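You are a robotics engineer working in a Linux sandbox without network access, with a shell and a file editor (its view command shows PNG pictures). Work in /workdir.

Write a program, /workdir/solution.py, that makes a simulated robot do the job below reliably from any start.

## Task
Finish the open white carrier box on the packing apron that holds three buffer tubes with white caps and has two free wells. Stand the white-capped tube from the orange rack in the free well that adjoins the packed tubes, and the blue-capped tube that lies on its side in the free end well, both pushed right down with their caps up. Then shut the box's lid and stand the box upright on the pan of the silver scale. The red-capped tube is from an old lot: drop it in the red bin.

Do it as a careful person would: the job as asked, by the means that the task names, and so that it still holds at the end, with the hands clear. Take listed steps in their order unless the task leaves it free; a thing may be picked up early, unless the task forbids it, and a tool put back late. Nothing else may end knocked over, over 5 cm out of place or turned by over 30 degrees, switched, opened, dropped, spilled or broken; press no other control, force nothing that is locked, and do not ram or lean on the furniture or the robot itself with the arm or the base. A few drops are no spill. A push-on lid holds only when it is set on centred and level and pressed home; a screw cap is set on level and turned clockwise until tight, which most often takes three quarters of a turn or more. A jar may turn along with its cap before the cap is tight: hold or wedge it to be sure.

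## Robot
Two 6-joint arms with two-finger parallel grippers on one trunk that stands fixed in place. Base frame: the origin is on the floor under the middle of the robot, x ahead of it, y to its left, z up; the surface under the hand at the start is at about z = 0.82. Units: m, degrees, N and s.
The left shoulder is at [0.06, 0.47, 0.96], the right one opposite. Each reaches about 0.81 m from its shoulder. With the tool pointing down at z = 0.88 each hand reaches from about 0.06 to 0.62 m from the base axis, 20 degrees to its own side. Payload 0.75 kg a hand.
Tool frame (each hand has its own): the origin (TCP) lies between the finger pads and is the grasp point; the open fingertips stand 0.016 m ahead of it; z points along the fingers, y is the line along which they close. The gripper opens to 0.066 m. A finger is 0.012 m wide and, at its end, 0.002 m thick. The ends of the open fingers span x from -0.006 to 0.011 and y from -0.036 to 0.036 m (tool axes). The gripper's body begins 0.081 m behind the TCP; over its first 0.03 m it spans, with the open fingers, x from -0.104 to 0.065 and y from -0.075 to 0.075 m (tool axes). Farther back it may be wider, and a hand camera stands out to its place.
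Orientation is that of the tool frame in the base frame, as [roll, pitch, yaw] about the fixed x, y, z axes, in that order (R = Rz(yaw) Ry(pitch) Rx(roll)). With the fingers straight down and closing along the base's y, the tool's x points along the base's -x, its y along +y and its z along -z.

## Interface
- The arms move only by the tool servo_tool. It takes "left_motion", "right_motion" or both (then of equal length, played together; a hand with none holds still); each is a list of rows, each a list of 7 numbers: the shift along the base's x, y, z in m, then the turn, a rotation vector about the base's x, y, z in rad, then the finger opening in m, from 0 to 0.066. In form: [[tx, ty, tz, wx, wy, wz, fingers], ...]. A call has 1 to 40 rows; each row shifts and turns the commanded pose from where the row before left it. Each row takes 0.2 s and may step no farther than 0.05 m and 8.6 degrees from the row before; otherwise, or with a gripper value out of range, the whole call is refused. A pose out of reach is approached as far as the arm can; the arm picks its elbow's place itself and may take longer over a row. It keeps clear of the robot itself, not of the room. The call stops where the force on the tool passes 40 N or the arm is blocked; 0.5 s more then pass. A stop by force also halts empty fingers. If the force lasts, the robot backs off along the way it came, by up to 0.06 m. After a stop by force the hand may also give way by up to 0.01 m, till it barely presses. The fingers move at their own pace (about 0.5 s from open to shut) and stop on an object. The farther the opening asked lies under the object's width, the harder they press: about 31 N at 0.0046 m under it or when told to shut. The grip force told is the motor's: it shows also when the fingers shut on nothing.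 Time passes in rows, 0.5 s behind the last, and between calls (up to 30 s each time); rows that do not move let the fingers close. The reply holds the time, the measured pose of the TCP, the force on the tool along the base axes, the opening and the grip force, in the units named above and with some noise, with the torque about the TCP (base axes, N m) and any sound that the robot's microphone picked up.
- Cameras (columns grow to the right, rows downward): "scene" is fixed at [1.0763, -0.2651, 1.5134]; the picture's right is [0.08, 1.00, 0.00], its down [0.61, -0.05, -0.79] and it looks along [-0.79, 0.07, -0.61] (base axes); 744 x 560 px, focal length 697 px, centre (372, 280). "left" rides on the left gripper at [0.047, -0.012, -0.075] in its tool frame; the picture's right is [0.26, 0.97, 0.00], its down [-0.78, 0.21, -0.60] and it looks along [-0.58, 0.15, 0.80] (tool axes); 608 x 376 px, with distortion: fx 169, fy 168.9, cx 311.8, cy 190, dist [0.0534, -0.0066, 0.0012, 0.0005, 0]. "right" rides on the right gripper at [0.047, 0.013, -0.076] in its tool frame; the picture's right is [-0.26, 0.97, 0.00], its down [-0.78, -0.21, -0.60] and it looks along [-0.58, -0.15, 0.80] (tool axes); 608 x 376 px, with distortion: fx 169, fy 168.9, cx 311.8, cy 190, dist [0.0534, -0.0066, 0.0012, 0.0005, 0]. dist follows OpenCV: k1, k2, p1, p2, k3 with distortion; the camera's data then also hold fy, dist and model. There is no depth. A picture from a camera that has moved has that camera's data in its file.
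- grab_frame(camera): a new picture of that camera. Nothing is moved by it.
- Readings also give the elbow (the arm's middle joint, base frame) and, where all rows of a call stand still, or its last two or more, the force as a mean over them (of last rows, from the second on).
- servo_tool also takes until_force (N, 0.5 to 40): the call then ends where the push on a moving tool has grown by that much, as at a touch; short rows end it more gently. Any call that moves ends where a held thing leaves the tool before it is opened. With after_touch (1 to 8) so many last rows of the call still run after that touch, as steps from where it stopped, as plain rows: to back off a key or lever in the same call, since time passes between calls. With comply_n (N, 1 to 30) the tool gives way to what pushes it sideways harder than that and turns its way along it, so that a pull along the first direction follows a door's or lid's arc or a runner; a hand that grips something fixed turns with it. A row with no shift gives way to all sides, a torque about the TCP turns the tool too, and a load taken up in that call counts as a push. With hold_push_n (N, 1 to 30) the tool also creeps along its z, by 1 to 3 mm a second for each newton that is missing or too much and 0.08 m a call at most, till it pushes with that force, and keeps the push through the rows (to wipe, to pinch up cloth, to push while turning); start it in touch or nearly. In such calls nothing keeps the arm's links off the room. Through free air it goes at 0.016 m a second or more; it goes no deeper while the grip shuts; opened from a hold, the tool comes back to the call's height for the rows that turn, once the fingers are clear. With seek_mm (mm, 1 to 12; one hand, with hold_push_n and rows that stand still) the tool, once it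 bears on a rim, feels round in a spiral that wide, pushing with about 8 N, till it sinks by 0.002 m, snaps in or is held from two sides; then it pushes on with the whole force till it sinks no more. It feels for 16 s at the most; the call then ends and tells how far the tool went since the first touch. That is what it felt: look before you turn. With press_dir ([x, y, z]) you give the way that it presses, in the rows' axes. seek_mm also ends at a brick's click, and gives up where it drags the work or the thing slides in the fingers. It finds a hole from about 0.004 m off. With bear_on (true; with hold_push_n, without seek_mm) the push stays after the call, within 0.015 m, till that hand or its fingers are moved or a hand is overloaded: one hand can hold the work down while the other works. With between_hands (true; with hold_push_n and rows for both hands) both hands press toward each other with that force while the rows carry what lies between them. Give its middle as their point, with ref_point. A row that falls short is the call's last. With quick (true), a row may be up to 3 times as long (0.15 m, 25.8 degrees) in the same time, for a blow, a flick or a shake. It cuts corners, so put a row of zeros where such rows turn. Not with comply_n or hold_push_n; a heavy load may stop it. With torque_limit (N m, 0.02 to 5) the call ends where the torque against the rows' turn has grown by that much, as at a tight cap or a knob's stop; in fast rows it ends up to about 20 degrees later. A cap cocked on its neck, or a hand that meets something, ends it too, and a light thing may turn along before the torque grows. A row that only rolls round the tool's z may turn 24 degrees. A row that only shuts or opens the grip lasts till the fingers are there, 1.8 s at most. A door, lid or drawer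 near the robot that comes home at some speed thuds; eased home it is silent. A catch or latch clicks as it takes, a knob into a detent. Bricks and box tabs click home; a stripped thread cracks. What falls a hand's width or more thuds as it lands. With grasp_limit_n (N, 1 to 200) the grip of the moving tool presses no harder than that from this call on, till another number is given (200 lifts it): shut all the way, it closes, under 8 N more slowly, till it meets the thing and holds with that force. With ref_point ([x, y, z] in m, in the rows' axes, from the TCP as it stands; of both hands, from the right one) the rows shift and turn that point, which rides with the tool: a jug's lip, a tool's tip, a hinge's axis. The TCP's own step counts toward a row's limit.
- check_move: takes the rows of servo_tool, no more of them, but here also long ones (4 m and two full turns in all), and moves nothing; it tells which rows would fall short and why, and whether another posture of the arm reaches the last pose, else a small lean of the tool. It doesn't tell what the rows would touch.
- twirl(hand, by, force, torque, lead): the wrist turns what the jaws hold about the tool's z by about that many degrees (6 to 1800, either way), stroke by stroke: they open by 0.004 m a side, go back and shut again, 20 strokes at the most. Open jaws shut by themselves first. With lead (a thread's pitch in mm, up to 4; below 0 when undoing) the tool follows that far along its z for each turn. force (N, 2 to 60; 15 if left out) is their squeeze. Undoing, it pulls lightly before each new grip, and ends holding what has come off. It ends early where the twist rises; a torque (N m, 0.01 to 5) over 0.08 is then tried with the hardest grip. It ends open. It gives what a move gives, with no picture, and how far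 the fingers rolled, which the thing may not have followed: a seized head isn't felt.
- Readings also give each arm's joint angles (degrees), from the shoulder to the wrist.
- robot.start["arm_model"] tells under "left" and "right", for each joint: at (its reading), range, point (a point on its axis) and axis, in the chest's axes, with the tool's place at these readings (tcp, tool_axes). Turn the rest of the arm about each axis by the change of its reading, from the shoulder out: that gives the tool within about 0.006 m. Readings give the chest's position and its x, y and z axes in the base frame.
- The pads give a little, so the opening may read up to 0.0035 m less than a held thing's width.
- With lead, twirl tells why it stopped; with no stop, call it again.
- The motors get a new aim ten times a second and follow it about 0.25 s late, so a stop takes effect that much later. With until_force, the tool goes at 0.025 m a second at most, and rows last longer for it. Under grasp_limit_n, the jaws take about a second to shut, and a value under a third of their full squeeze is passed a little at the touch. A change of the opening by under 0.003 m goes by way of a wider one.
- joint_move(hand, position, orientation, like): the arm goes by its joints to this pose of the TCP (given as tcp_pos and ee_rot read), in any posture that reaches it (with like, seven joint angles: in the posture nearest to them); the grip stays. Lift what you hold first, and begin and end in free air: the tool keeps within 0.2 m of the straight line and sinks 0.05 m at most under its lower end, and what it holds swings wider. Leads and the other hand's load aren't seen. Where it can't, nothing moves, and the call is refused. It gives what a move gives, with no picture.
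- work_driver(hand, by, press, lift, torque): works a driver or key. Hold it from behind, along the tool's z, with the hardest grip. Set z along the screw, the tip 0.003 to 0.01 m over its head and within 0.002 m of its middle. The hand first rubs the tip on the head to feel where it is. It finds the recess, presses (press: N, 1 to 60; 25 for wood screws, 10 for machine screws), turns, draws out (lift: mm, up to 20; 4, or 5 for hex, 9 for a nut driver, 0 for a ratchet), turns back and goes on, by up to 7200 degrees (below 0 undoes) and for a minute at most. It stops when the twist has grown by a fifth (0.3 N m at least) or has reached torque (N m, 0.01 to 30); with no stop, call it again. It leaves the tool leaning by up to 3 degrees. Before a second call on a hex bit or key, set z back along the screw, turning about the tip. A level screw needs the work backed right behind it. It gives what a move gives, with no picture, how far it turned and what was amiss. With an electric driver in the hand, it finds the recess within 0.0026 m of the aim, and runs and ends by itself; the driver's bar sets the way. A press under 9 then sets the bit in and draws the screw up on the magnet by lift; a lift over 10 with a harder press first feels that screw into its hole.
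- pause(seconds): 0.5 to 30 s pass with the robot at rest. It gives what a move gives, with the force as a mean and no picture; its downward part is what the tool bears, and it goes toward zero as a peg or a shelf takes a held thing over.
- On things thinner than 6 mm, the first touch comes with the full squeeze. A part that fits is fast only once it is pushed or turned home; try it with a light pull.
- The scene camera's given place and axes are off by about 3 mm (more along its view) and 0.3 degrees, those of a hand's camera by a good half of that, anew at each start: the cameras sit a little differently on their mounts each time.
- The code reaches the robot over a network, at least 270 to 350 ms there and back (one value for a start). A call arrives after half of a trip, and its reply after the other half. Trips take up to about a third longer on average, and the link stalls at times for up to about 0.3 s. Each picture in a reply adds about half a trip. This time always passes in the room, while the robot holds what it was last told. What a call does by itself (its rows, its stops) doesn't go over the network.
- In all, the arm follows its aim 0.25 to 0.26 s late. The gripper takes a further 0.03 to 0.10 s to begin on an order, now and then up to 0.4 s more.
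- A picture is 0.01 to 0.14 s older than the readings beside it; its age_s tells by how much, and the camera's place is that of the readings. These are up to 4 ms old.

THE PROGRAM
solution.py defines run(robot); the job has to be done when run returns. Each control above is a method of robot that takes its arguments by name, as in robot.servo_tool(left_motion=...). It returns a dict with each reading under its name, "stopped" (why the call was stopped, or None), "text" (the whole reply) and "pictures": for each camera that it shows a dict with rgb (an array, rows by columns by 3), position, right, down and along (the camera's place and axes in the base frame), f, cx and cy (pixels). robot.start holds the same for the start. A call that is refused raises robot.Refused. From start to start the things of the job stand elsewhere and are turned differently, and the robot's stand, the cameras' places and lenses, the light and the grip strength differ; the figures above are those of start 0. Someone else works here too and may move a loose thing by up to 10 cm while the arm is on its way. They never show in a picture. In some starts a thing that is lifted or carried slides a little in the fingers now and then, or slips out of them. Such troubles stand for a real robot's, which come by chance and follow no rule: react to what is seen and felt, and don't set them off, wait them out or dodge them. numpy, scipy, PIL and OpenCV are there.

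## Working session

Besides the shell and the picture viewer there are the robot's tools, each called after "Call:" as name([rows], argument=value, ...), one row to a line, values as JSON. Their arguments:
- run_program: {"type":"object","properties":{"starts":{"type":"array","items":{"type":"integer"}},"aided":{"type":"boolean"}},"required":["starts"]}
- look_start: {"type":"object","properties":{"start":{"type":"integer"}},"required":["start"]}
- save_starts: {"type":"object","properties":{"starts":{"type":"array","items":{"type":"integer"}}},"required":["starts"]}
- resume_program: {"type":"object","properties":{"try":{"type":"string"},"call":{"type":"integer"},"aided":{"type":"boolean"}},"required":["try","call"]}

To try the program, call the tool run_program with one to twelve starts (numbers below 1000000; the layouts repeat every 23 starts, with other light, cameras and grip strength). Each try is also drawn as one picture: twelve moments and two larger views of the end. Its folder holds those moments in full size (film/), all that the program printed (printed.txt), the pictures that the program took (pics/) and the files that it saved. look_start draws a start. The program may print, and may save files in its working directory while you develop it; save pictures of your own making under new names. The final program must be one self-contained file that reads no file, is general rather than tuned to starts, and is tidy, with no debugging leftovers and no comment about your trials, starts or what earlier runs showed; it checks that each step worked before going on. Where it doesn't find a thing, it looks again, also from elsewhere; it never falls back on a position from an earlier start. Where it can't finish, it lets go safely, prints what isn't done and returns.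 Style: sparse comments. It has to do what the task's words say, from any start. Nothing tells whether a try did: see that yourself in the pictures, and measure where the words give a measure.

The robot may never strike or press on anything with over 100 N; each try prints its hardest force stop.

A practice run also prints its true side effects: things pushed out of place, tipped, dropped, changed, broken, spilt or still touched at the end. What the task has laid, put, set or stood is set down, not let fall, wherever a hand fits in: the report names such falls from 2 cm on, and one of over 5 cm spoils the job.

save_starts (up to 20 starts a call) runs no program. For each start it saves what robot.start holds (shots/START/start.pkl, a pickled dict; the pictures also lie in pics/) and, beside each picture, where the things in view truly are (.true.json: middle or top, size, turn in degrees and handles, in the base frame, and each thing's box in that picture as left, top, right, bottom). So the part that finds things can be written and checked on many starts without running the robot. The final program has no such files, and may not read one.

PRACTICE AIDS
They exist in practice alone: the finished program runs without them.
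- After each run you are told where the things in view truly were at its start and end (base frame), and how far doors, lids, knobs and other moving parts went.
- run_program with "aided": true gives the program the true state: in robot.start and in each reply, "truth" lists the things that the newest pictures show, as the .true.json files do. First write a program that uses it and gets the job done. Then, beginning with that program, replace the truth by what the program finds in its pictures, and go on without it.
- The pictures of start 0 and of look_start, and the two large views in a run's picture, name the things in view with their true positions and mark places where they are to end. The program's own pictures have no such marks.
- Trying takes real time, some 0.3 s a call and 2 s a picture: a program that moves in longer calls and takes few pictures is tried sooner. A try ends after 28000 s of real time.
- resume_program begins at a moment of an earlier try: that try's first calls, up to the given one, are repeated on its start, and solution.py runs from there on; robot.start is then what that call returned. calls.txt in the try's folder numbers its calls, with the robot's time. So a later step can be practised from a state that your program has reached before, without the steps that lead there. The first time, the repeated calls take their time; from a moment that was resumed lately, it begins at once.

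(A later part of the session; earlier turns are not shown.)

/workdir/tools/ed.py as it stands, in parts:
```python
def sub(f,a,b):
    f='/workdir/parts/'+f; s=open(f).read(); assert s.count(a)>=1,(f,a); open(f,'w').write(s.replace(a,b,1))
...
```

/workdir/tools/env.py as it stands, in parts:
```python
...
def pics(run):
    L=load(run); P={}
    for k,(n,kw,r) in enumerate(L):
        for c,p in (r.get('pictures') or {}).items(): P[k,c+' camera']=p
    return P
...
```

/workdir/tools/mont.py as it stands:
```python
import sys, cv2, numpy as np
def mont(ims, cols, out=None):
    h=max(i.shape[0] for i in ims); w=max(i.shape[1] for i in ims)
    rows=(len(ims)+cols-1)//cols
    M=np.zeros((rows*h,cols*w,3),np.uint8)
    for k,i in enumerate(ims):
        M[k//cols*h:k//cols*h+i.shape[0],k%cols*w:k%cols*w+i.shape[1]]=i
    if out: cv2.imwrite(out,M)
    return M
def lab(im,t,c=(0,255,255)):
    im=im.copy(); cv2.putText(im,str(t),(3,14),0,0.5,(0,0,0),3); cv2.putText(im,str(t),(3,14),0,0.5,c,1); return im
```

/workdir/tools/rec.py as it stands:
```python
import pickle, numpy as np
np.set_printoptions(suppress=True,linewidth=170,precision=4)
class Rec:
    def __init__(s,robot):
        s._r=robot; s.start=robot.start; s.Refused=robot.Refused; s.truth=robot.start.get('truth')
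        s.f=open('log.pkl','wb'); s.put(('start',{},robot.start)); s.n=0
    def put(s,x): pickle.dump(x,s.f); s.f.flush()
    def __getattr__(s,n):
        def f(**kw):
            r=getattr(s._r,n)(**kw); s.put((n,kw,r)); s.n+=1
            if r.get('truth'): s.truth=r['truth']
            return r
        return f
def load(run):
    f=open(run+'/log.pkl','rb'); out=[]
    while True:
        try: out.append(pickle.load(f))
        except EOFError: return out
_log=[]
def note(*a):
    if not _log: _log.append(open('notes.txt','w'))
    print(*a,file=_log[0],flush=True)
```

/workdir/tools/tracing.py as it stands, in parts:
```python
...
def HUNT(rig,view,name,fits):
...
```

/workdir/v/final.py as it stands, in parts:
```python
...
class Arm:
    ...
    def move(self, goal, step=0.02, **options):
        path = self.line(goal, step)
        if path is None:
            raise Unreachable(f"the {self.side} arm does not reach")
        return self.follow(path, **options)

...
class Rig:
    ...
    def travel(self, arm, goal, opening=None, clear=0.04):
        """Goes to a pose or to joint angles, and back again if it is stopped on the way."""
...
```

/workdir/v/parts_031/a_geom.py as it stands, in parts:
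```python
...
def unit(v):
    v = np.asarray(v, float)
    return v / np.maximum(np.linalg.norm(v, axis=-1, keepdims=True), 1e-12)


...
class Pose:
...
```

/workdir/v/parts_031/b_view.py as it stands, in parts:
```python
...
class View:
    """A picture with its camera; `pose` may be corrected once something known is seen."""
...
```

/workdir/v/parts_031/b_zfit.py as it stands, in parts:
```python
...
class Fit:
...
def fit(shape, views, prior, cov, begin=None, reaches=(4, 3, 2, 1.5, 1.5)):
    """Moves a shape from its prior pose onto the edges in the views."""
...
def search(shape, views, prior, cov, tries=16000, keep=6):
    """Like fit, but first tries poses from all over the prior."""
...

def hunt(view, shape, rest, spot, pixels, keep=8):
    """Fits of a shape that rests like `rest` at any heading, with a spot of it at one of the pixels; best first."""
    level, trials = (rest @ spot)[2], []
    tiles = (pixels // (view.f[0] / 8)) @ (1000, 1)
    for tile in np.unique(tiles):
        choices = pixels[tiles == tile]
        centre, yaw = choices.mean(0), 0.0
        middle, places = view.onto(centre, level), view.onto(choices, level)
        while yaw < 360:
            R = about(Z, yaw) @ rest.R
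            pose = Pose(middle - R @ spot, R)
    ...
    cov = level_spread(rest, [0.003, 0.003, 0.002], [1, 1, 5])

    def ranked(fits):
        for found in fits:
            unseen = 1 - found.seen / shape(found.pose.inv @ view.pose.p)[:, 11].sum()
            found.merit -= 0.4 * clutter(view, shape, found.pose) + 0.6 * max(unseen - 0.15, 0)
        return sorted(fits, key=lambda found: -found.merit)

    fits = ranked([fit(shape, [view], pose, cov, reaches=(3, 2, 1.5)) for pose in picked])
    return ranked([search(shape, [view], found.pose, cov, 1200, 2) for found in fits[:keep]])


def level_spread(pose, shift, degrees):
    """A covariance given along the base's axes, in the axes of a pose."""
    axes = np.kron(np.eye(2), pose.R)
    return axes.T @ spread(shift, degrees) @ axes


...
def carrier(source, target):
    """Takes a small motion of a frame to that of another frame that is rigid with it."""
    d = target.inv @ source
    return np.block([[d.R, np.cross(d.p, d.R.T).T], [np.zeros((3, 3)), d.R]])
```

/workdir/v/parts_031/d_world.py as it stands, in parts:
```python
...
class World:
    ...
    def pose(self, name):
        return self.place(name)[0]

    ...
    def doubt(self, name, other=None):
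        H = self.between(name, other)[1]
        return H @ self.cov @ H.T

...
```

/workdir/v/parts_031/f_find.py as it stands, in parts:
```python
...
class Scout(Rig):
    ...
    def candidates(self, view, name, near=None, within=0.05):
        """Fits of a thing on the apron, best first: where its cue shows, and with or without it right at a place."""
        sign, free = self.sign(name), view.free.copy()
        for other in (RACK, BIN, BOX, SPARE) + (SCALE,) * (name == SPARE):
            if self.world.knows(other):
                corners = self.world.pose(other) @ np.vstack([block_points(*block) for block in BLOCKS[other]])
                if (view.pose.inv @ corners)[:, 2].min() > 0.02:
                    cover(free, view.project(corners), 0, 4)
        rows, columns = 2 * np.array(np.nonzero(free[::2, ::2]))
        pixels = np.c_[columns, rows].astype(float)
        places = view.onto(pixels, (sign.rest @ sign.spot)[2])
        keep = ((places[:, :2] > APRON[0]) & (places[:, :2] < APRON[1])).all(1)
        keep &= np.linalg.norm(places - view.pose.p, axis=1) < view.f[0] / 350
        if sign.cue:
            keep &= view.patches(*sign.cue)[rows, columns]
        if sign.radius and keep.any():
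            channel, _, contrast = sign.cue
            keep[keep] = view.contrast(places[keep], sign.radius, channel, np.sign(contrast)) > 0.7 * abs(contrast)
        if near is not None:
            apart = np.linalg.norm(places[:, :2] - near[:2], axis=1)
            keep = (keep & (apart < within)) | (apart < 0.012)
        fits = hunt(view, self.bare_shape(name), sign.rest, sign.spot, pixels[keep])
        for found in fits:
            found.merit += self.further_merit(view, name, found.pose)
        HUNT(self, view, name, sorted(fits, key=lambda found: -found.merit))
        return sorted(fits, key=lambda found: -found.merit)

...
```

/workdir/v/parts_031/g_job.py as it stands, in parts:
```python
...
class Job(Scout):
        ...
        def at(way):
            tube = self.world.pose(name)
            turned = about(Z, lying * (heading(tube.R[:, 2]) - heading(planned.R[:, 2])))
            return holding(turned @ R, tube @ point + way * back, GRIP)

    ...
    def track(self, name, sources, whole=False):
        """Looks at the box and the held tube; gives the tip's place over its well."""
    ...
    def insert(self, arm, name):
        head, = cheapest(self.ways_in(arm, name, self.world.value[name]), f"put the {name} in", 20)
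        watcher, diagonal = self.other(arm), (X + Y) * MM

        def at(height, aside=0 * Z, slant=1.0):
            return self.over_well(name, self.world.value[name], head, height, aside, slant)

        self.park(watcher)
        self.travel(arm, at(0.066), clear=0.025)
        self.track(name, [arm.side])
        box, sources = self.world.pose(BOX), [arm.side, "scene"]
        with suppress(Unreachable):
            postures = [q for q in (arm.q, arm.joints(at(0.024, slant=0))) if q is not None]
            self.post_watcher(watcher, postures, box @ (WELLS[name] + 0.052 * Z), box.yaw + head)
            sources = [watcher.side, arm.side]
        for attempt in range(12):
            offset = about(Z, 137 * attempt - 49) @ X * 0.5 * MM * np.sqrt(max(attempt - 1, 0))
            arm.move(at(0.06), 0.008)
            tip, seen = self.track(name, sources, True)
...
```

```bash
cd /workdir && grep -a "HUNT" runs/032_start103/notes.txt | cut -c1-170 | head -40; grep -a "HUNT" runs/032_start109/notes.txt | cut -c1-170 | head -30; for d in runs/03[2]* runs/028* runs/026*; do grep -a -A12 "PLAN put the" $d/notes.txt | grep -a "^tip" | cut -d']' -f1 | paste -sd' '; done
```

```text
HUNT 0 s rack 0.42 (0.649 -0.108 86) | 0.42 (0.649 -0.109 -94) | 0.20 (0.378 -0.322 15) | 0.20 (0.378 -0.322 -165)
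HUNT 3 r rack 0.26 (0.647 -0.150 91) | 0.26 (0.647 -0.150 -89) | 0.20 (0.646 -0.124 91) | 0.20 (0.646 -0.124 -89)
HUNT 5 s rack 0.41 (0.649 -0.108 86) | 0.41 (0.649 -0.109 -94) | 0.20 (0.378 -0.323 -165) | 0.20 (0.378 -0.322 15)
HUNT 7 r rack 0.08 (0.393 -0.387 15) | 0.08 (0.393 -0.387 -165) | 0.06 (0.399 -0.385 -165) | 0.06 (0.400 -0.384 15)
HUNT 10 l rack 
HUNT 13 r rack 0.22 (0.394 -0.494 -158) | 0.22 (0.394 -0.493 21) | 0.17 (0.380 -0.499 22) | 0.17 (0.380 -0.499 -158)
HUNT 16 l rack 
HUNT 19 r rack 0.20 (0.359 -0.416 20) | 0.20 (0.359 -0.416 -160) | 0.19 (0.366 -0.352 -164) | 0.19 (0.366 -0.352 16)
HUNT 21 r rack 0.27 (0.710 -0.130 -88) | 0.25 (0.713 -0.129 96) | 0.24 (0.701 -0.107 -82) | 0.23 (0.704 -0.180 6)
HUNT 23 r rack 0.14 (0.699 -0.124 -87) | 0.14 (0.699 -0.124 93) | 0.05 (0.712 -0.160 -30) | 0.05 (0.705 -0.124 90)
HUNT 26 l rack 0.30 (0.641 -0.140 -99) | 0.30 (0.641 -0.140 81) | 0.29 (0.651 -0.123 81) | 0.29 (0.651 -0.123 -99)
HUNT 29 r rack 0.14 (0.652 -0.161 -1) | 0.11 (0.651 -0.161 180) | 0.10 (0.645 -0.096 3) | 0.09 (0.645 -0.096 -178)
HUNT 31 r rack 0.19 (0.630 -0.140 100) | 0.19 (0.630 -0.129 -86) | 0.18 (0.628 -0.141 -81) | 0.18 (0.624 -0.129 100)
HUNT 34 l rack 0.14 (0.715 0.170 74) | 0.13 (0.715 0.171 -105) | 0.08 (0.717 0.168 106) | 0.05 (0.719 0.169 -68)
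HUNT 37 r rack 0.14 (0.605 -0.141 -80) | 0.13 (0.625 -0.187 -82) | 0.13 (0.627 -0.193 101) | 0.13 (0.594 -0.168 135)
HUNT 37 s bin 0.54 (0.366 -0.376 -75) | 0.52 (0.365 -0.376 105) | 0.45 (0.363 -0.377 105) | 0.36 (0.328 -0.386 105)
HUNT 37 s scale 0.62 (0.351 -0.127 0) | 0.34 (0.501 -0.287 175) | 0.31 (0.508 -0.296 85) | 0.25 (0.543 0.321 -105)
HUNT 37 s spare box 0.63 (0.551 0.052 -0) | 0.55 (0.550 0.051 180) | 0.22 (0.623 -0.113 177) | 0.17 (0.612 0.314 180)
HUNT 39 r box 0.67 (0.401 0.134 -0) | 0.35 (0.400 0.163 177) | 0.32 (0.400 0.134 178) | 0.10 (0.367 0.117 -180)
HUNT 42 l box 0.59 (0.401 0.121 -2) | 0.39 (0.402 0.119 177) | 0.24 (0.401 0.104 -3) | 0.23 (0.403 0.135 -3)
HUNT 44 s rack 0.39 (0.651 -0.117 86) | 0.38 (0.650 -0.118 -94) | 0.17 (0.608 -0.152 -4) | 0.16 (0.607 -0.153 177)
HUNT 46 r rack 0.43 (0.647 -0.107 87) | 0.43 (0.647 -0.108 -93) | 0.13 (0.650 -0.145 -3) | 0.13 (0.650 -0.145 177)
HUNT 90 s blue-capped tube 0.23 (0.584 0.263 163) | 0.12 (0.585 0.262 -42) | 0.08 (0.586 0.262 111) | 0.01 (0.545 -0.275 27)
HUNT 92 r blue-capped tube 0.13 (0.308 -0.180 50) | 0.12 (0.306 -0.184 -26) | 0.12 (0.305 -0.183 88) | 0.11 (0.305 -0.186 -86)
HUNT 95 l blue-capped tube 0.35 (0.441 -0.037 -82) | 0.31 (0.440 -0.040 48) | 0.18 (0.439 -0.037 131) | 0.18 (0.440 -0.038 -178)
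HUNT 97 l blue-capped tube 0.73 (0.443 -0.038 -83) | 0.58 (0.441 -0.038 -85) | 0.39 (0.445 -0.038 64) | 0.35 (0.445 -0.038 -63)
HUNT 193 s red-capped tube 0.76 (0.556 -0.281 -15) | 0.38 (0.555 -0.281 48) | 0.34 (0.558 -0.282 132) | 0.33 (0.559 -0.282 166)
HUNT 195 r red-capped tube 0.79 (0.553 -0.280 -16) | 0.68 (0.553 -0.280 -17) | 0.35 (0.555 -0.280 141) | 0.32 (0.555 -0.280 -138)
HUNT 0 s rack 0.50 (0.642 -0.165 -94) | 0.50 (0.642 -0.165 86) | 0.32 (0.644 -0.138 -94) | 0.32 (0.644 -0.138 86)
HUNT 0 s bin 0.59 (0.387 -0.413 175) | 0.55 (0.388 -0.412 -6) | 0.44 (0.367 -0.429 -95) | 0.36 (0.369 -0.427 85)
HUNT 0 s scale 0.57 (0.342 -0.186 0) | 0.45 (0.341 -0.187 0) | 0.31 (0.295 0.065 -180) | 0.28 (0.558 -0.329 -95)
HUNT 0 s spare box 0.50 (0.539 -0.007 180) | 0.43 (0.542 -0.007 -0) | 0.40 (0.542 0.002 0) | 0.29 (0.543 -0.005 -179)
HUNT 3 l box 0.10 (0.432 -0.300 120) | 0.09 (0.472 -0.319 167) | 0.09 (0.477 -0.302 167) | 0.09 (0.376 0.074 -170)
HUNT 5 l box 0.68 (0.398 0.077 -1) | 0.53 (0.398 0.077 179) | 0.35 (0.397 0.078 179) | 0.18 (0.416 0.079 179)
HUNT 7 l box 0.72 (0.401 0.084 -0) | 0.44 (0.401 0.084 179) | 0.37 (0.401 0.084 179) | 0.31 (0.401 0.098 -1)
HUNT 55 s blue-capped tube 0.58 (0.436 -0.092 -85) | 0.34 (0.437 -0.093 -140) | 0.32 (0.435 -0.093 16) | 0.31 (0.436 -0.094 131)
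HUNT 57 r blue-capped tube -0.12 (0.430 -0.090 93) | -0.12 (0.437 -0.090 35) | -0.15 (0.447 -0.095 24) | -0.15 (0.432 -0.097 -168)
HUNT 59 r blue-capped tube 
HUNT 62 l blue-capped tube 
HUNT 65 r blue-capped tube 
HUNT 68 l blue-capped tube 
HUNT 71 r blue-capped tube 0.65 (0.467 -0.167 -151) | 0.48 (0.467 -0.168 42) | 0.46 (0.467 -0.167 170) | 0.42 (0.466 -0.168 -48)
HUNT 73 r blue-capped tube 0.64 (0.468 -0.171 -148) | 0.50 (0.466 -0.170 -150) | 0.38 (0.465 -0.171 3) | 0.31 (0.466 -0.169 -54)
HUNT 166 s red-capped tube 0.54 (0.551 -0.340 -23) | 0.41 (0.550 -0.341 158) | 0.34 (0.549 -0.336 5) | 0.31 (0.548 -0.339 -63)
HUNT 168 r red-capped tube 0.91 (0.550 -0.335 -17) | 0.67 (0.550 -0.336 -19) | 0.38 (0.551 -0.335 137) | 0.31 (0.551 -0.335 -123)
tip [-4.5 -3.3 64.6 tip [-5.1 1.6 67.3
tip [-5.9 0.9 63.6 tip [-0.7 2.3 68.8
tip [0.4 7.1 61.9 tip [-3.3 0.7 64.7
tip [-1.0 -2.7 63.5 tip [-1.1 -0.7 66.1
tip [-3.1 0.7 64.4 tip [-1.6 1.0 65.8
tip [3.3 -0.8 58.7 tip [-1.7 3.5 66.1
tip [-19.4 6.9 63.5 tip [-0.3 1.0 65.7
tip [-2.5 -4.5 60.6 tip [-3.2 2.0 68.4
tip [12.9 0.9 63.3 tip [0.7 0.2 66.9
tip [-5.2 11.5 61.8 tip [-3.4 4.5 63.7
tip [-1.4 -1.0 69.3 tip [-2.5 1.0 66.8
tip [-15.7 2.0 64.8 tip [-3.6 4.0 69.0
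tip [-4.5 1.2 60.7 tip [-1.1 3.7 65.6
tip [-0.0 -4.6 63.7 tip [-0.4 0.2 66.6
tip [2.8 1.7 62.2 tip [-0.9 1.4 67.0
tip [5.5 0.3 63.0 tip [-4.5 1.6 64.5
tip [-1.2 -1.8 62.6 tip [-3.0 -0.5 68.6
tip [-3.9 3.2 62.2 tip [-1.3 1.2 62.1
tip [4.3 -4.3 66.3 tip [-1.8 3.0 68.1
tip [3.7 -1.2 64.9 tip [-0.5 1.4 66.8
tip [-2.9 -3.3 61.8 tip [-2.9 0.9 65.9
tip [-4.9 1.2 62.8 tip [-2.7 1.3 68.2
tip [3.8 -8.9 61.9 tip [-1.6 -1.4 64.7
tip [-6.4 -3.7 63.1 tip [0.3 -1.0 62.1
tip [-1.7 -2.8 58.4 tip [-3.4 4.0 63.0
tip [-12.0 -28.7 58.0 tip [-1.2 3.1 67.1
tip [-2.7 0.9 64.4 tip [-2.5 0.6 66.8
tip [10.9 11.9 74.1 tip [-0.7 0.5 64.1
```

```bash
cd /workdir && cat tools/hu.py; ls runs/032_start103/hunt | head -30; python - <<'E'
import cv2,glob,numpy as np
fs=[glob.glob('runs/032_start103/hunt/%03d_*rack*'%k)[0] for k in (3,21,26,46)]
ims=[cv2.imread(f) for f in fs]
cv2.imwrite('v/a.png',np.vstack([np.hstack(ims[:2]),np.hstack(ims[2:])]))
E
```

```text
import sys,glob,cv2,re
sys.path.insert(0,'/workdir/tools')
from mont import mont
run,pat=sys.argv[1],sys.argv[2]; lo,hi=(int(sys.argv[3]),int(sys.argv[4])) if len(sys.argv)>4 else (0,9999)
fs=[f for f in sorted(glob.glob(f'/workdir/runs/{run}*/hunt/*.jpg')) if re.search(pat,f.split('/')[-1]) and lo<=int(f.split('/')[-1][:3])<=hi][:9]
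mont([cv2.resize(cv2.imread(f),(608,400),interpolation=cv2.INTER_AREA) for f in fs],3,'/workdir/v/a.png')
000_003_s_rack.jpg
003_004_r_rack.jpg
005_005_s_rack.jpg
007_006_r_rack.jpg
010_007_l_rack.jpg
013_008_r_rack.jpg
016_009_l_rack.jpg
019_010_r_rack.jpg
021_011_r_rack.jpg
023_012_r_rack.jpg
026_013_l_rack.jpg
029_014_r_rack.jpg
031_015_r_rack.jpg
034_016_l_rack.jpg
037_017_r_rack.jpg
037_018_s_bin.jpg
037_020_s_scale.jpg
037_022_s_sparebox.jpg
039_025_r_box.jpg
042_026_l_box.jpg
044_029_s_rack.jpg
046_030_r_rack.jpg
090_083_s_blue.jpg
092_086_r_blue.jpg
095_089_l_blue.jpg
097_090_l_blue.jpg
193_147_s_red.jpg
195_148_r_red.jpg
```

View /workdir/v/a.png

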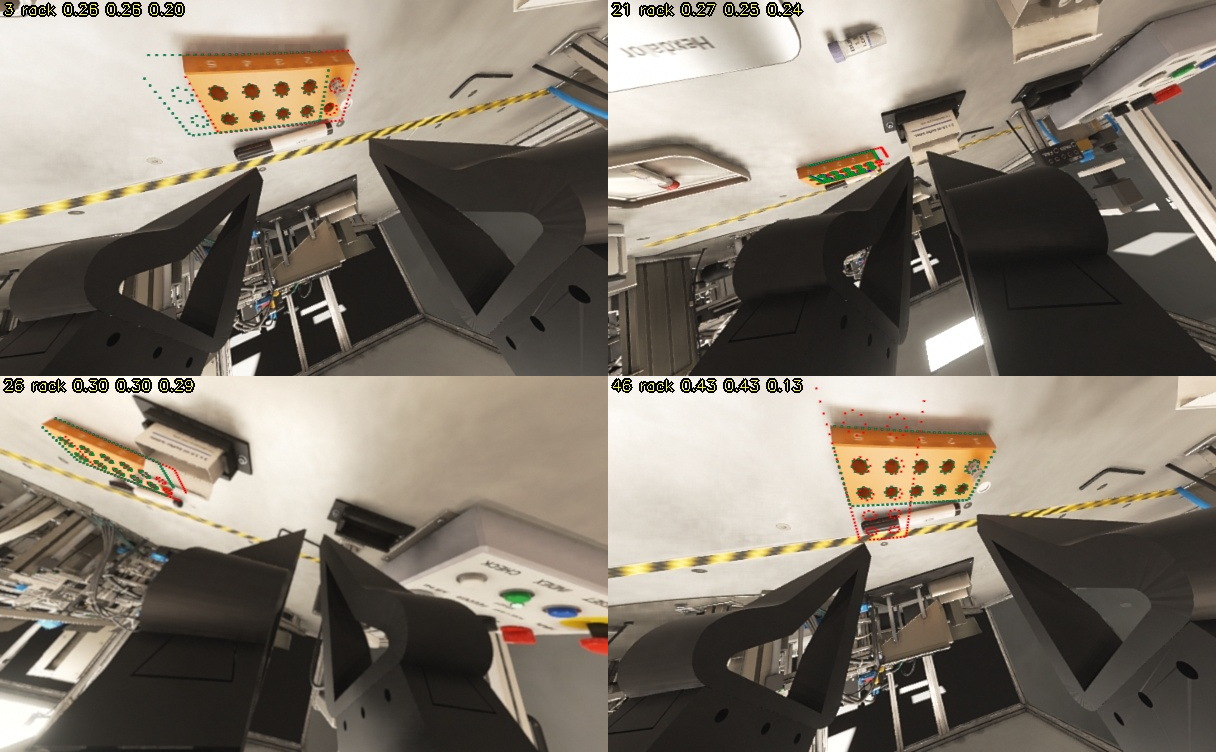

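```bash
cd /workdir && cat parts/b_view.py
```

```text
# ---------------------------------------------------------------- pictures

GREY, BLUE, RED, ORANGE = range(4)


def tints(image):
    """Each colour's logarithm, less what is usual for grey of that brightness in the picture."""
    logs, bright = np.log(image + 25), image.mean(axis=2)
    logs -= logs.mean(axis=2, keepdims=True)
    greyish, levels = np.ptp(logs, axis=2) < 0.33, np.linspace(15, 255, 17)
    groups = [logs[greyish & (np.abs(bright - level) < 8)] for level in levels]
    usual = np.array([(level, *np.median(group, axis=0)) for level, group in zip(levels, groups) if len(group) > 200])
    return logs - np.dstack([np.interp(bright, usual[:, 0], usual[:, i]) for i in (1, 2, 3)]).astype(np.float32)


class View:
    """A picture with its camera; `pose` may be corrected once something known is seen."""

    def __init__(self, picture):
        self.rgb = np.asarray(picture["rgb"])
        self.height, self.width = self.rgb.shape[:2]
        axes = np.array([picture["right"], picture["down"], picture["along"]]).T
        self.pose = Pose(picture["position"], Rotation.from_matrix(axes).as_matrix())
        self.f = np.array([picture["f"], picture.get("fy", picture["f"])])
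        self.centre = np.array([picture["cx"], picture["cy"]]) - 0.5
        self.dist = np.array(picture.get("dist", np.zeros(5)), float)
        self.free = np.ones((self.height, self.width), np.uint8)
        image = cv2.GaussianBlur(self.rgb.astype(np.float32), (0, 0), 0.6)
        grey = np.log(image.mean(axis=2) + 25)
        r, g, b = cv2.split(tints(image))
        self.channels = [grey, np.maximum(2 * b - r - g, -0.06), r - g - np.abs(g - b), (r + g) / 2 - b]
        self.glare = cv2.erode(image.min(axis=2), np.ones((3, 3), np.uint8)) > 248
        steepest = [np.percentile(np.hypot(*np.gradient(g)), 99) for g in (grey, cv2.GaussianBlur(grey, (0, 0), 2))]
        self.softness = np.clip(2 / np.sqrt(max((steepest[0] / steepest[1]) ** 2 - 1, 0.1)), 1, 1.7)
        self._slopes = {}

    def project(self, points, pose=None):
        c = (pose or self.pose).inv @ points
        xy = c[..., :2] / np.maximum(c[..., 2:], 1e-4)
        x, y = xy[..., 0], xy[..., 1]
        r2 = np.minimum(x * x + y * y, 5.5)
        k1, k2, p1, p2, k3 = self.dist
        bent = xy * (1 + r2 * (k1 + r2 * (k2 + r2 * k3)))[..., None]
        x, y = np.clip(x, -2.4, 2.4), np.clip(y, -2.4, 2.4)
        bent += np.stack([2 * p1 * x * y + p2 * (r2 + 2 * x * x), p1 * (r2 + 2 * y * y) + 2 * p2 * x * y], -1)
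        return np.clip(bent * self.f + self.centre, -3000, 3000)

    def ray(self, pixels):
        pixels = np.asarray(pixels, float)
        xy = ((pixels - self.centre) / self.f).reshape(-1, 1, 2)
        xy = cv2.undistortPoints(xy, np.eye(3), self.dist).reshape(pixels.shape)
        return unit(np.concatenate([xy, np.ones_like(xy[..., :1])], -1) @ self.pose.R.T)

    def onto(self, pixels, z):
        ray = self.ray(pixels)
        return self.pose.p + ray * (z - self.pose.p[2]) / np.minimum(ray[..., 2:], -1e-3)

    def sees(self, pixels, margin=2):
        u, v = np.round(pixels[..., 0]).astype(int), np.round(pixels[..., 1]).astype(int)
        inside = (u >= margin) & (u < self.width - margin) & (v >= margin) & (v < self.height - margin)
        return inside & (self.free[np.clip(v, 0, self.height - 1), np.clip(u, 0, self.width - 1)] > 0)

    def patches(self, channel, size, contrast):
        """Marks the patches under a size that stand out in a channel; the darker ones if the contrast is negative."""
        image = cv2.GaussianBlur(self.channels[channel], (0, 0), 1) * np.sign(contrast)
        return cv2.morphologyEx(image, cv2.MORPH_TOPHAT, np.ones((size, size), np.uint8)) > abs(contrast)

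    def contrast(self, places, radius, channel, sign=1, rank=-2):
        """By how much each place stands out from a level circle around it; from all but a sample of it, by default."""
        image = cv2.GaussianBlur(self.channels[channel], (0, 0), 0.7) * sign
        around = self.project(places[:, None] + ring(0 * Z, radius, n=12)[:, :3])
        rivals = np.sort(np.where(self.sees(around, 0), sample(image, around), -9))[:, rank]
        return sample(image, self.project(places[:, None]))[:, 0] - rivals

    def slopes(self, blur):
        """Each channel's slope, scaled toward unit length where it is strong."""
        if blur not in self._slopes:
            soft = [cv2.GaussianBlur(c, (0, 0), blur) for c in self.channels]
            slope = np.array([np.dstack([cv2.Sobel(c, -1, 1, 0), cv2.Sobel(c, -1, 0, 1)]) / 8 for c in soft])
            size = np.linalg.norm(slope, axis=-1, keepdims=True)
            self._slopes[blur] = slope / (size + 0.02 / blur) * self.free[..., None]
        return self._slopes[blur]


def cover(mask, pixels, value, margin):
    hull = cv2.convexHull(np.round(pixels).astype(np.int32))
    cv2.fillConvexPoly(mask, hull, value)
    cv2.polylines(mask, [hull], True, value, 2 * margin + 1)


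def sample(image, pixels, method=cv2.INTER_LINEAR):
    pixels = np.asarray(pixels, np.float32)
    grid = pixels.reshape(-1, pixels.shape[-2] if pixels.ndim > 1 else 1, 2)
    out = cv2.remap(image, grid, None, method, borderMode=cv2.BORDER_REPLICATE)
    return out.reshape(pixels.shape[:-1] + image.shape[2:])
```

```bash
cd /workdir && python - <<'E'
import glob,re,numpy as np,collections
S=collections.defaultdict(list)
for d in sorted(glob.glob('runs/0[23]*')):
    try: t=open(d+'/notes.txt',errors='ignore').read()
    except: continue
    if int(d.split('/')[1][:3])<23: continue
    for name in ('rack','bin','scale','spare box'):
        L=re.findall(r'HUNT (\d+) (\w) %s (.*)'%name,t)
        for k,c,rest in L:
            F=[tuple(map(float,m)) for m in re.findall(r'(-?[\d.]+) \((-?[\d.]+) (-?[\d.]+) (-?\d+)\)',rest)]
            if F:
                far=[f[0] for f in F if np.hypot(f[1]-F[0][1],f[2]-F[0][2])>0.1]
                S[name,c=='s'].append((F[0][0],max(far+[0]),d[5:],k))
for k,v in S.items():
    print(k,len(v),'best',sorted(round(x[0],2) for x in v)[:22],'far',sorted(round(x[1],2) for x in v)[-6:])
E
```

```text
('rack', True) 58 best [0.39, 0.4, 0.41, 0.42, 0.45, 0.45, 0.45, 0.45, 0.46, 0.47, 0.47, 0.47, 0.49, 0.5, 0.51, 0.51, 0.51, 0.51, 0.51, 0.51, 0.52, 0.52] far [0.24, 0.24, 0.25, 0.25, 0.25, 0.25]
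('bin', True) 56 best [0.44, 0.47, 0.47, 0.48, 0.48, 0.5, 0.51, 0.51, 0.51, 0.51, 0.51, 0.51, 0.52, 0.52, 0.52, 0.53, 0.54, 0.55, 0.55, 0.56, 0.56, 0.56] far [0, 0, 0, 0, 0, 0]
('scale', True) 60 best [0.3, 0.31, 0.34, 0.36, 0.38, 0.38, 0.55, 0.56, 0.57, 0.57, 0.58, 0.58, 0.59, 0.59, 0.59, 0.6, 0.6, 0.6, 0.61, 0.61, 0.61, 0.61] far [0.39, 0.39, 0.39, 0.39, 0.42, 0.43]
('spare box', True) 61 best [0.18, 0.31, 0.31, 0.31, 0.32, 0.33, 0.33, 0.33, 0.33, 0.44, 0.46, 0.48, 0.48, 0.48, 0.48, 0.5, 0.5, 0.51, 0.52, 0.53, 0.56, 0.56] far [0.4, 0.43, 0.43, 0.43, 0.45, 0.51]
('scale', False) 28 best [0.14, 0.16, 0.17, 0.18, 0.19, 0.2, 0.2, 0.22, 0.23, 0.24, 0.24, 0.26, 0.26, 0.26, 0.27, 0.27, 0.28, 0.29, 0.29, 0.3, 0.3, 0.31] far [0.27, 0.28, 0.28, 0.28, 0.31, 0.32]
('spare box', False) 9 best [-0.12, 0.15, 0.16, 0.2, 0.2, 0.23, 0.35, 0.39, 0.41] far [0, 0, 0.05, 0.09, 0.09, 0.14]
('rack', False) 13 best [0.08, 0.14, 0.14, 0.14, 0.14, 0.19, 0.2, 0.22, 0.26, 0.27, 0.3, 0.43, 0.47] far [0, 0, 0, 0, 0, 0]
```

```bash
cd /workdir && grep -a -c "HUNT .* [lr] scale" runs/02[3-9]*/notes.txt runs/03*/notes.txt | grep -v ":0"; grep -a "HUNT .* scale" runs/028_start66/notes.txt runs/032_start106/notes.txt | cut -c1-180 | head -20
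```

```text
runs/023_start46/notes.txt:27
runs/025_start48/notes.txt:5
runs/028_start66/notes.txt:HUNT 0 s scale 0.62 (0.351 0.071 1) | 0.34 (0.680 -0.314 -0) | 0.28 (0.507 -0.073 173) | 0.27 (0.661 0.087 92)
runs/032_start106/notes.txt:HUNT 0 s scale 0.55 (0.346 -0.238 -0) | 0.29 (0.561 -0.382 -95) | 0.27 (0.552 -0.384 -96) | 0.25 (0.517 -0.388 88)
```

```bash
cd /workdir && cat tools/env.py tools/sim.py tools/t12.py | head -90; ls runs/032_start103 runs/032_start103/pics | head -30
```

```text
import sys,glob,pickle,json,time; sys.path.insert(0,'/workdir/tools')
from rec import load
from mont import mont,lab
for _f in sorted(glob.glob('/workdir/parts/*.py')): exec(compile(open(_f).read(),_f,'exec'))
def start(i): return pickle.load(open(f'/workdir/shots/{i}/start.pkl','rb'))
def readpose(s,h): return Pose(s[h+'_tcp_pos'],Rotation.from_euler('xyz',s[h+'_ee_rot'],degrees=True).as_matrix())
def frames(run):
    L=load(run); st=L[0][2]; out=[]
    for k,(n,kw,r) in enumerate(L):
        if 'left_tcp_pos' in r: st=r
        if n=='grab_frame': out.append((k,kw['camera'],r['pictures'][kw['camera']],st,r.get('truth')))
    return out
def bgr(v): return np.ascontiguousarray(v.rgb[...,::-1])
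def overlay(v,items,k=4,pad=25,size=None):
    """items: (shape,pose,colour)"""
    pts=[(in_picture(v,p,s(p.inv@v.pose.p))[1],c) for s,p,c in items]
    allp=np.vstack([p for p,c in pts]+[np.zeros((0,2))])
    if not len(allp): allp=np.array([[300,180.]])
    c=(allp.min(0)+allp.max(0))/2; half=(allp.max(0)-allp.min(0)).max()/2+pad
    size=size or 480; k=size/(2*half)
    M=np.array([[k,0,size/2-k*c[0]],[0,k,size/2-k*c[1]]])
    im=cv2.warpAffine(bgr(v),M,(size,size),flags=cv2.INTER_CUBIC)
    for p,col in pts:
        for u in p: cv2.circle(im,tuple(np.round((M@[*u,1])*16).astype(int)),20,col,-1,cv2.LINE_AA,4)
    return im
def tlist(T): return T['things'] if isinstance(T,dict) else T
def truebox(T):
    t=[t for t in tlist(T) if t['name']=='carrier box' and abs(t['foot_top_z'][0]-.826)>.002 and t['centre'][0]<.52][0]
    return flat(*t['centre'][:2],t['foot_top_z'][0],t['yaw']+90)
def rect(v,P,z,w,h,k=3000,grid=True):
    xs=(np.arange(int(w*k))+.5)/k-w/2; ys=(np.arange(int(h*k))+.5)/k-h/2
    g=np.stack(np.meshgrid(xs,-ys),-1); g=np.dstack([g,np.full(g.shape[:2],z)])
    px=v.project(P@g).astype(np.float32)
    im=cv2.remap(bgr(v),px,None,cv2.INTER_CUBIC)
    if grid:
      for i in range(-10,11):
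        for j in range(-10,11):
            cv2.circle(im,(int((w/2+i*.01)*k),int((h/2+j*.01)*k)),1 if i and j else 2,(255,0,0),-1)
    return im
def moved(shape,P):
    def f(eye):
        r=shape(P.inv@eye).copy(); r[:,:3]=P@r[:,:3]; r[:,3:6]=r[:,3:6]@P.R.T; r[:,6:9]=r[:,6:9]@P.R.T; return r
    return f
def world_shape(by):
    S=[moved(box_shape(),flat(.4,by,.82,0)),moved(box_shape(0),flat(.55,by-.08,.826,0)),moved(rack_shape,flat(.6453,by-.2448,.82,86)),moved(scale_shape,flat(.35,by-.26,.82,0))]
    return lambda eye: np.vstack([s(eye) for s in S])
def carried(cov,source,target):
    A=carrier(source,target); return A@cov@A.T
def seen(run):
    f=open(run+'/seen.pkl','rb'); out=[]
    while True:
        try: out.append(pickle.load(f))
        except EOFError: return out
def pics(run):
    L=load(run); P={}
    for k,(n,kw,r) in enumerate(L):
        for c,p in (r.get('pictures') or {}).items(): P[k,c+' camera']=p
    return P
def seen_views(run,pat,least=-9):
    P=pics(run)
    for k,cam,name,merit,vp,fp,free in seen(run):
        if pat in name and merit>least:
            ks=[j for j in range(k,max(k-4,-1),-1) if (j,cam) in P]
            if not ks: continue
            V=View(P[ks[0],cam]); V.pose=Pose(*vp); V.camera=cam; V.free=np.unpackbits(free)[:V.height*V.width].reshape(V.height,V.width)
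            yield k,V,name,merit,Pose(*fp)
exec(open('/workdir/t5.py').read().split("if __name__")[0])
def TRUTH(*a): return ''
STATE=fmt=TRUTH
def made(i,**moved):
    job=Job(Fake(i)); TR=truths(i)
    for n,P in TR.items(): job.world.put(n,P,spread(.001,1))
    for a in job.arms.values(): a.q=PARKED.copy()
    return job,TR
runs/032_start103:
calls.txt
film
film.png
hunt
hunts.pkl
log.pkl
notes.txt
pics
printed.txt
seen.pkl
solution.py
tr

runs/032_start103/pics:
000_left.json
000_left.png
000_right.json
000_right.png
000_scene.json
000_scene.png
004_right.json
004_right.png
007_scene.json
007_scene.png
010_right.json
010_right.png
014_left.json
014_left.png
018_right.jsoncat: tools/t12.py: No such file or directory
```

```bash
cd /workdir && python - <<'E'
import sys; sys.path.insert(0,'tools')
from ed import *
sub('b_zfit.py','''def hunt(view, shape, rest, spot, pixels, keep=8):
    """Fits of a shape that rests like `rest` at any heading, with a spot of it at one of the pixels; best first."""
''','''def hunt(view, shape, rest, spot, pixels, doubt, keep=8):
    """Fits of a shape that rests like `rest` at any heading, with a spot of it at one of the pixels; best first.

    The doubt in the camera's pose leaves the shape some play in distance and tilt."""
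''')
sub('b_zfit.py','''    fits = ranked([fit(shape, [view], pose, cov, reaches=(3, 2, 1.5)) for pose in picked])
    return ranked([search(shape, [view], found.pose, cov, 1200, 2) for found in fits[:keep]])
''','''    def play(pose):
        sight = np.r_[unit(-(pose.inv @ view.pose.p)), 0, 0, 0]
        motion = np.kron(np.eye(2), pose.R) @ carrier(view.pose, pose)
        sizes = np.sqrt(np.diag(motion @ doubt @ motion.T))
        return cov + np.outer(sight, sight) * sizes[2] ** 2 + level_spread(pose, 0, np.degrees(sizes[3:]) * (1, 1, 0))

    fits = ranked([fit(shape, [view], pose, cov, reaches=(3, 2, 1.5)) for pose in picked])
    return ranked([search(shape, [view], found.pose, play(found.pose), 1500, 2) for found in fits[:keep]])
''')
sub('f_find.py',"sign.spot, pixels[keep])","sign.spot, pixels[keep], self.world.doubt(view.camera))")
E
cat > t14.py <<'E'
exec(open('/workdir/tools/env.py').read())
import re,types
def hunts(run):
    f=open(run+'/hunts.pkl','rb'); P=pics(run)
    while True:
        try: k,cam,name,vp,free=pickle.load(f)
        except EOFError: return
        ks=[j for j in range(k,-1,-1) if (j,cam) in P]
        V=View(P[ks[0],cam]); V.pose=Pose(*vp); V.camera=cam; V.free=np.unpackbits(free)[:V.height*V.width].reshape(V.height,V.width)
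        yield k,V,name
def HUNT(*a): pass
def note(*a): pass
from rec import load
for run in sys.argv[2:]:
    L=load(run); job=Scout(types.SimpleNamespace(start=L[0][2]))
    d0=job.world.doubt('right camera')
    for k,V,name in hunts(run):
        if V.camera[0]=='s' or not re.search(sys.argv[1],name): continue
        out=[]
        for s in (0,1):
            job.world.doubt=lambda *a: d0*s
            t=time.time(); F=job.candidates(V,name)
            out.append(' '.join('%.2f(%.3f %.3f)'%(f.merit,*f.pose.p[:2]) for f in F[:3:2]))
        print(run[5:],k,V.camera[0],name[:5],' || '.join(out),flush=True)
E
OMP_NUM_THREADS=1 python t14.py rack runs/032_start103
```

```text
032_start103 3 r rack 0.26(0.647 -0.150) 0.20(0.646 -0.124) || 0.47(0.647 -0.125) 0.33(0.647 -0.151)
032_start103 7 r rack 0.08(0.393 -0.387) 0.07(0.393 -0.387) || 0.10(0.393 -0.390) 0.07(0.405 -0.396)
032_start103 10 l rack  || 
032_start103 13 r rack 0.23(0.394 -0.494) 0.17(0.380 -0.499) || 0.28(0.393 -0.486) 0.23(0.401 -0.480)
032_start103 16 l rack  || 
032_start103 19 r rack 0.20(0.359 -0.416) 0.19(0.366 -0.352) || 0.23(0.358 -0.416) 0.20(0.364 -0.355)
032_start103 21 r rack 0.28(0.710 -0.130) 0.24(0.701 -0.107) || 0.50(0.674 -0.129) 0.35(0.699 -0.129)
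032_start103 23 r rack 0.14(0.659 -0.162) 0.06(0.645 -0.124) || 0.37(0.649 -0.125) 0.16(0.662 -0.163)
032_start103 26 l rack 0.30(0.641 -0.140) 0.29(0.651 -0.123) || 0.34(0.648 -0.149) 0.30(0.650 -0.122)
032_start103 29 r rack 0.12(0.651 -0.161) 0.10(0.646 -0.095) || 0.28(0.646 -0.150) 0.13(0.655 -0.161)
032_start103 31 r rack 0.19(0.630 -0.140) 0.18(0.624 -0.130) || 0.47(0.654 -0.126) 0.42(0.651 -0.128)
032_start103 34 l rack 0.13(0.714 0.170) 0.08(0.717 0.167) || 0.14(0.743 0.152) 0.09(0.732 0.155)
032_start103 37 r rack 0.14(0.605 -0.141) 0.13(0.626 -0.193) || 0.17(0.642 -0.169) 0.16(0.596 -0.155)
032_start103 46 r rack 0.43(0.647 -0.107) 0.13(0.650 -0.145) || 0.49(0.647 -0.107) 0.30(0.649 -0.080)
```

```bash
cd /workdir && (OMP_NUM_THREADS=1 python t14.py 'box|tube|scale|bin' runs/032_start10[0-4] > v/h1.txt & OMP_NUM_THREADS=1 python t14.py 'box|tube|scale|bin' runs/032_start10[5-9] runs/025_start48 > v/h2.txt; wait); cat v/h1.txt v/h2.txt | sed 's/^0.._start//' | sort -k4,4 -s | awk '{print $1,$2,$3,$4,substr($5,1,5),substr($7,1,5),"||",$10,$11,substr($12,1,5)}' | paste - - 
```

```text
Still running in the background as job /tmp/bash_jobs.1000/3b94094b8161 (pid 10063).
```

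```bash
cd /workdir && cat v/h1.txt v/h2.txt | python -c "
import sys,re,collections
D=collections.defaultdict(list)
for l in sys.stdin:
    w=l.split(); a,b=l.split('||')
    fa=re.findall(r'(-?[\d.]+)\(',a); fb=re.findall(r'(-?[\d.]+)\(',b)
    if fa: D[w[3]].append((float(fa[0]),float(fb[0])))
for k,v in D.items(): print(k,' '.join('%.2f>%.2f'%x for x in sorted(v)))
"; grep -a -h "HUNT .* [lr] \(box\|blue\)" runs/032*/notes.txt | awk '{print $4,$5=="tube"?$6:$5}' | sort | paste -sd' '
```

```text
box 0.10>0.11 0.13>0.06 0.13>0.15 0.23>0.22 0.36>0.38 0.42>0.45 0.42>0.46 0.59>0.63 0.64>0.64 0.64>0.66 0.65>0.65 0.65>0.67 0.66>0.66 0.67>0.69 0.68>0.68 0.68>0.68 0.68>0.70 0.69>0.65 0.69>0.69 0.70>0.70 0.70>0.72 0.71>0.67 0.71>0.71 0.71>0.72 0.73>0.73 0.74>0.74
blue- 0.13>0.15 0.19>0.22 0.30>0.39 0.34>0.33 0.64>0.72 0.65>0.73 0.73>0.75 0.74>0.75 0.74>0.75 0.75>0.76 0.78>0.78 0.78>0.79 0.78>0.80 0.80>0.81 0.81>0.81 0.81>0.84
red-c 0.74>0.73 0.76>0.76 0.77>0.77 0.78>0.78 0.79>0.76 0.79>0.79 0.80>0.78 0.81>0.78 0.91>0.88 0.91>0.91 0.92>0.89 0.99>0.99
scale 0.23>0.28 0.25>0.25 0.25>0.32 0.27>0.26 0.55>0.61
white 0.36>0.34 0.37>0.42 0.38>0.42 0.39>0.40 0.40>0.45 0.41>0.41 0.43>0.47
blue-capped  blue-capped  blue-capped  blue-capped  blue-capped -0.12 blue-capped 0.13 blue-capped 0.35 blue-capped 0.64 blue-capped 0.65 blue-capped 0.73 blue-capped 0.74 blue-capped 0.75 blue-capped 0.77 blue-capped 0.78 blue-capped 0.78 blue-capped 0.80 blue-capped 0.81 blue-capped 0.82 box 0.10 box 0.13 box 0.13 box 0.36 box 0.42 box 0.59 box 0.64 box 0.65 box 0.65 box 0.66 box 0.66 box 0.67 box 0.68 box 0.68 box 0.68 box 0.69 box 0.70 box 0.71 box 0.71 box 0.72 box 0.72 box 0.73 box 0.74
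```

```bash
cd /workdir && python - <<'E'
import sys; sys.path.insert(0,'tools')
from ed import *
sub('g_job.py',"self.travel(arm, at(0.066), clear=0.025)\n        self.track(name, [arm.side])\n",
"self.travel(arm, at(0.09), clear=0.025)\n        self.track(name, [arm.side])\n        arm.move(at(0.066), 0.008)\n        self.track(name, [arm.side])\n")
E
cat tools/final.py; python tools/final.py v/final.py; wc v/final.py; python -m pyflakes v/final.py 2>&1 | head; awk 'length>130{print FILENAME": "FNR": "length}' v/final.py | wc -l; awk 'length>120' v/final.py | wc -l; sed -n 1,125p v/final.py
```

```text
"""Builds the program without development hooks."""
import glob,re,sys,ast
src=''.join(open(f).read() for f in sorted(glob.glob('/workdir/parts/*.py')))
src=re.sub(r'(?m)^ *(note|TRACE|MISS|PLAN|STOP|ROUTE|HUNT|FOLDING)\(.*\n','',src)
src=src.replace('RECORD(robot)','robot').replace(', goal, swing, dip, roll, far))',', goal))')
ast.parse(src)
assert not re.search(r'\b(note|TRACE|MISS|PLAN|STOP|ROUTE|HUNT|FOLDING|RECORD|TRUTH|STATE|fmt)\b',src)
open(sys.argv[1] if len(sys.argv)>1 else '/workdir/solution.py','w').write(src)
print(len(src.splitlines()),'lines; longest',max(map(len,src.splitlines())))
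1857 lines; longest 141
 1857 11395 91192 v/final.py
python3.13: No module named pyflakes
7
28
"""Packs two tubes into a carrier box, shuts it, stands it on the scale and bins the old tube."""
from collections import namedtuple
from contextlib import suppress
from itertools import product

import cv2
import numpy as np
from scipy.spatial import cKDTree
from scipy.spatial.transform import Rotation

MM = 0.001
X, Y, Z = np.eye(3)


class Failed(Exception):
    """A step could not be done."""


class Unreachable(Failed):
    """No arm has a good way to a place."""


class Missing(Failed):
    """A thing was looked for everywhere in vain."""


class Lost(Failed):
    """A thing is not where it was thought to be."""

    def __init__(self, name):
        super().__init__(f"the {name} is not where it was")
        self.name = name


# ---------------------------------------------------------------- geometry

def unit(v):
    v = np.asarray(v, float)
    return v / np.maximum(np.linalg.norm(v, axis=-1, keepdims=True), 1e-12)


def norm(v):
    return float(np.linalg.norm(v))


def turn(w):
    return cv2.Rodrigues(np.asarray(w, float))[0]


def about(axis, degrees):
    return turn(unit(axis) * np.radians(degrees))


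def rotvec(R):
    return Rotation.from_matrix(R).as_rotvec()


def angle(a, b):
    return float(np.degrees(np.arccos(np.clip(unit(a) @ unit(b), -1, 1))))


def heading(v):
    return float(np.degrees(np.arctan2(v[1], v[0])))


def wrap(degrees):
    return (degrees + 180) % 360 - 180


def aligning(a, b):
    """The shortest rotation that takes direction a to direction b."""
    return about(np.cross(a, b), angle(a, b))


class Pose:
    def __init__(self, p=(0, 0, 0), R=None):
        self.p = np.array(p, float)
        self.R = np.eye(3) if R is None else np.array(R, float)

    def __matmul__(self, other):
        if isinstance(other, Pose):
            return Pose(self.R @ other.p + self.p, self.R @ other.R)
        return np.asarray(other, float) @ self.R.T + self.p

    @property
    def inv(self):
        return Pose(-self.R.T @ self.p, self.R.T)

    @property
    def yaw(self):
        return heading(self.R[:, 0])

    def shifted(self, d):
        return Pose(self.p + d, self.R)

    def nudged(self, d):
        """Shifted by d[:3] and turned by d[3:], both in its own axes."""
        return self @ Pose(d[:3], turn(d[3:]))

    def minus(self, other):
        d = other.inv @ self
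        return np.r_[d.p, rotvec(d.R)]

    def toward(self, other, share):
        return self.nudged(other.minus(self) * share)


def flat(x, y, z, yaw):
    return Pose((x, y, z), about(Z, yaw))


def tool_axes(head, lean, roll=0.0):
    """Fingers leaning from straight down toward a heading; at roll 0 the camera is beneath them."""
    return about(Z, head) @ about(Y, -lean) @ np.diag([-1.0, 1.0, -1.0]) @ about(Z, roll)


def holding(R, place, point):
    """The pose with these axes that has one of its points at a place."""
    return Pose(place - R @ point, R)


# ---------------------------------------------------------------- pictures

GREY, BLUE, RED, ORANGE = range(4)
```

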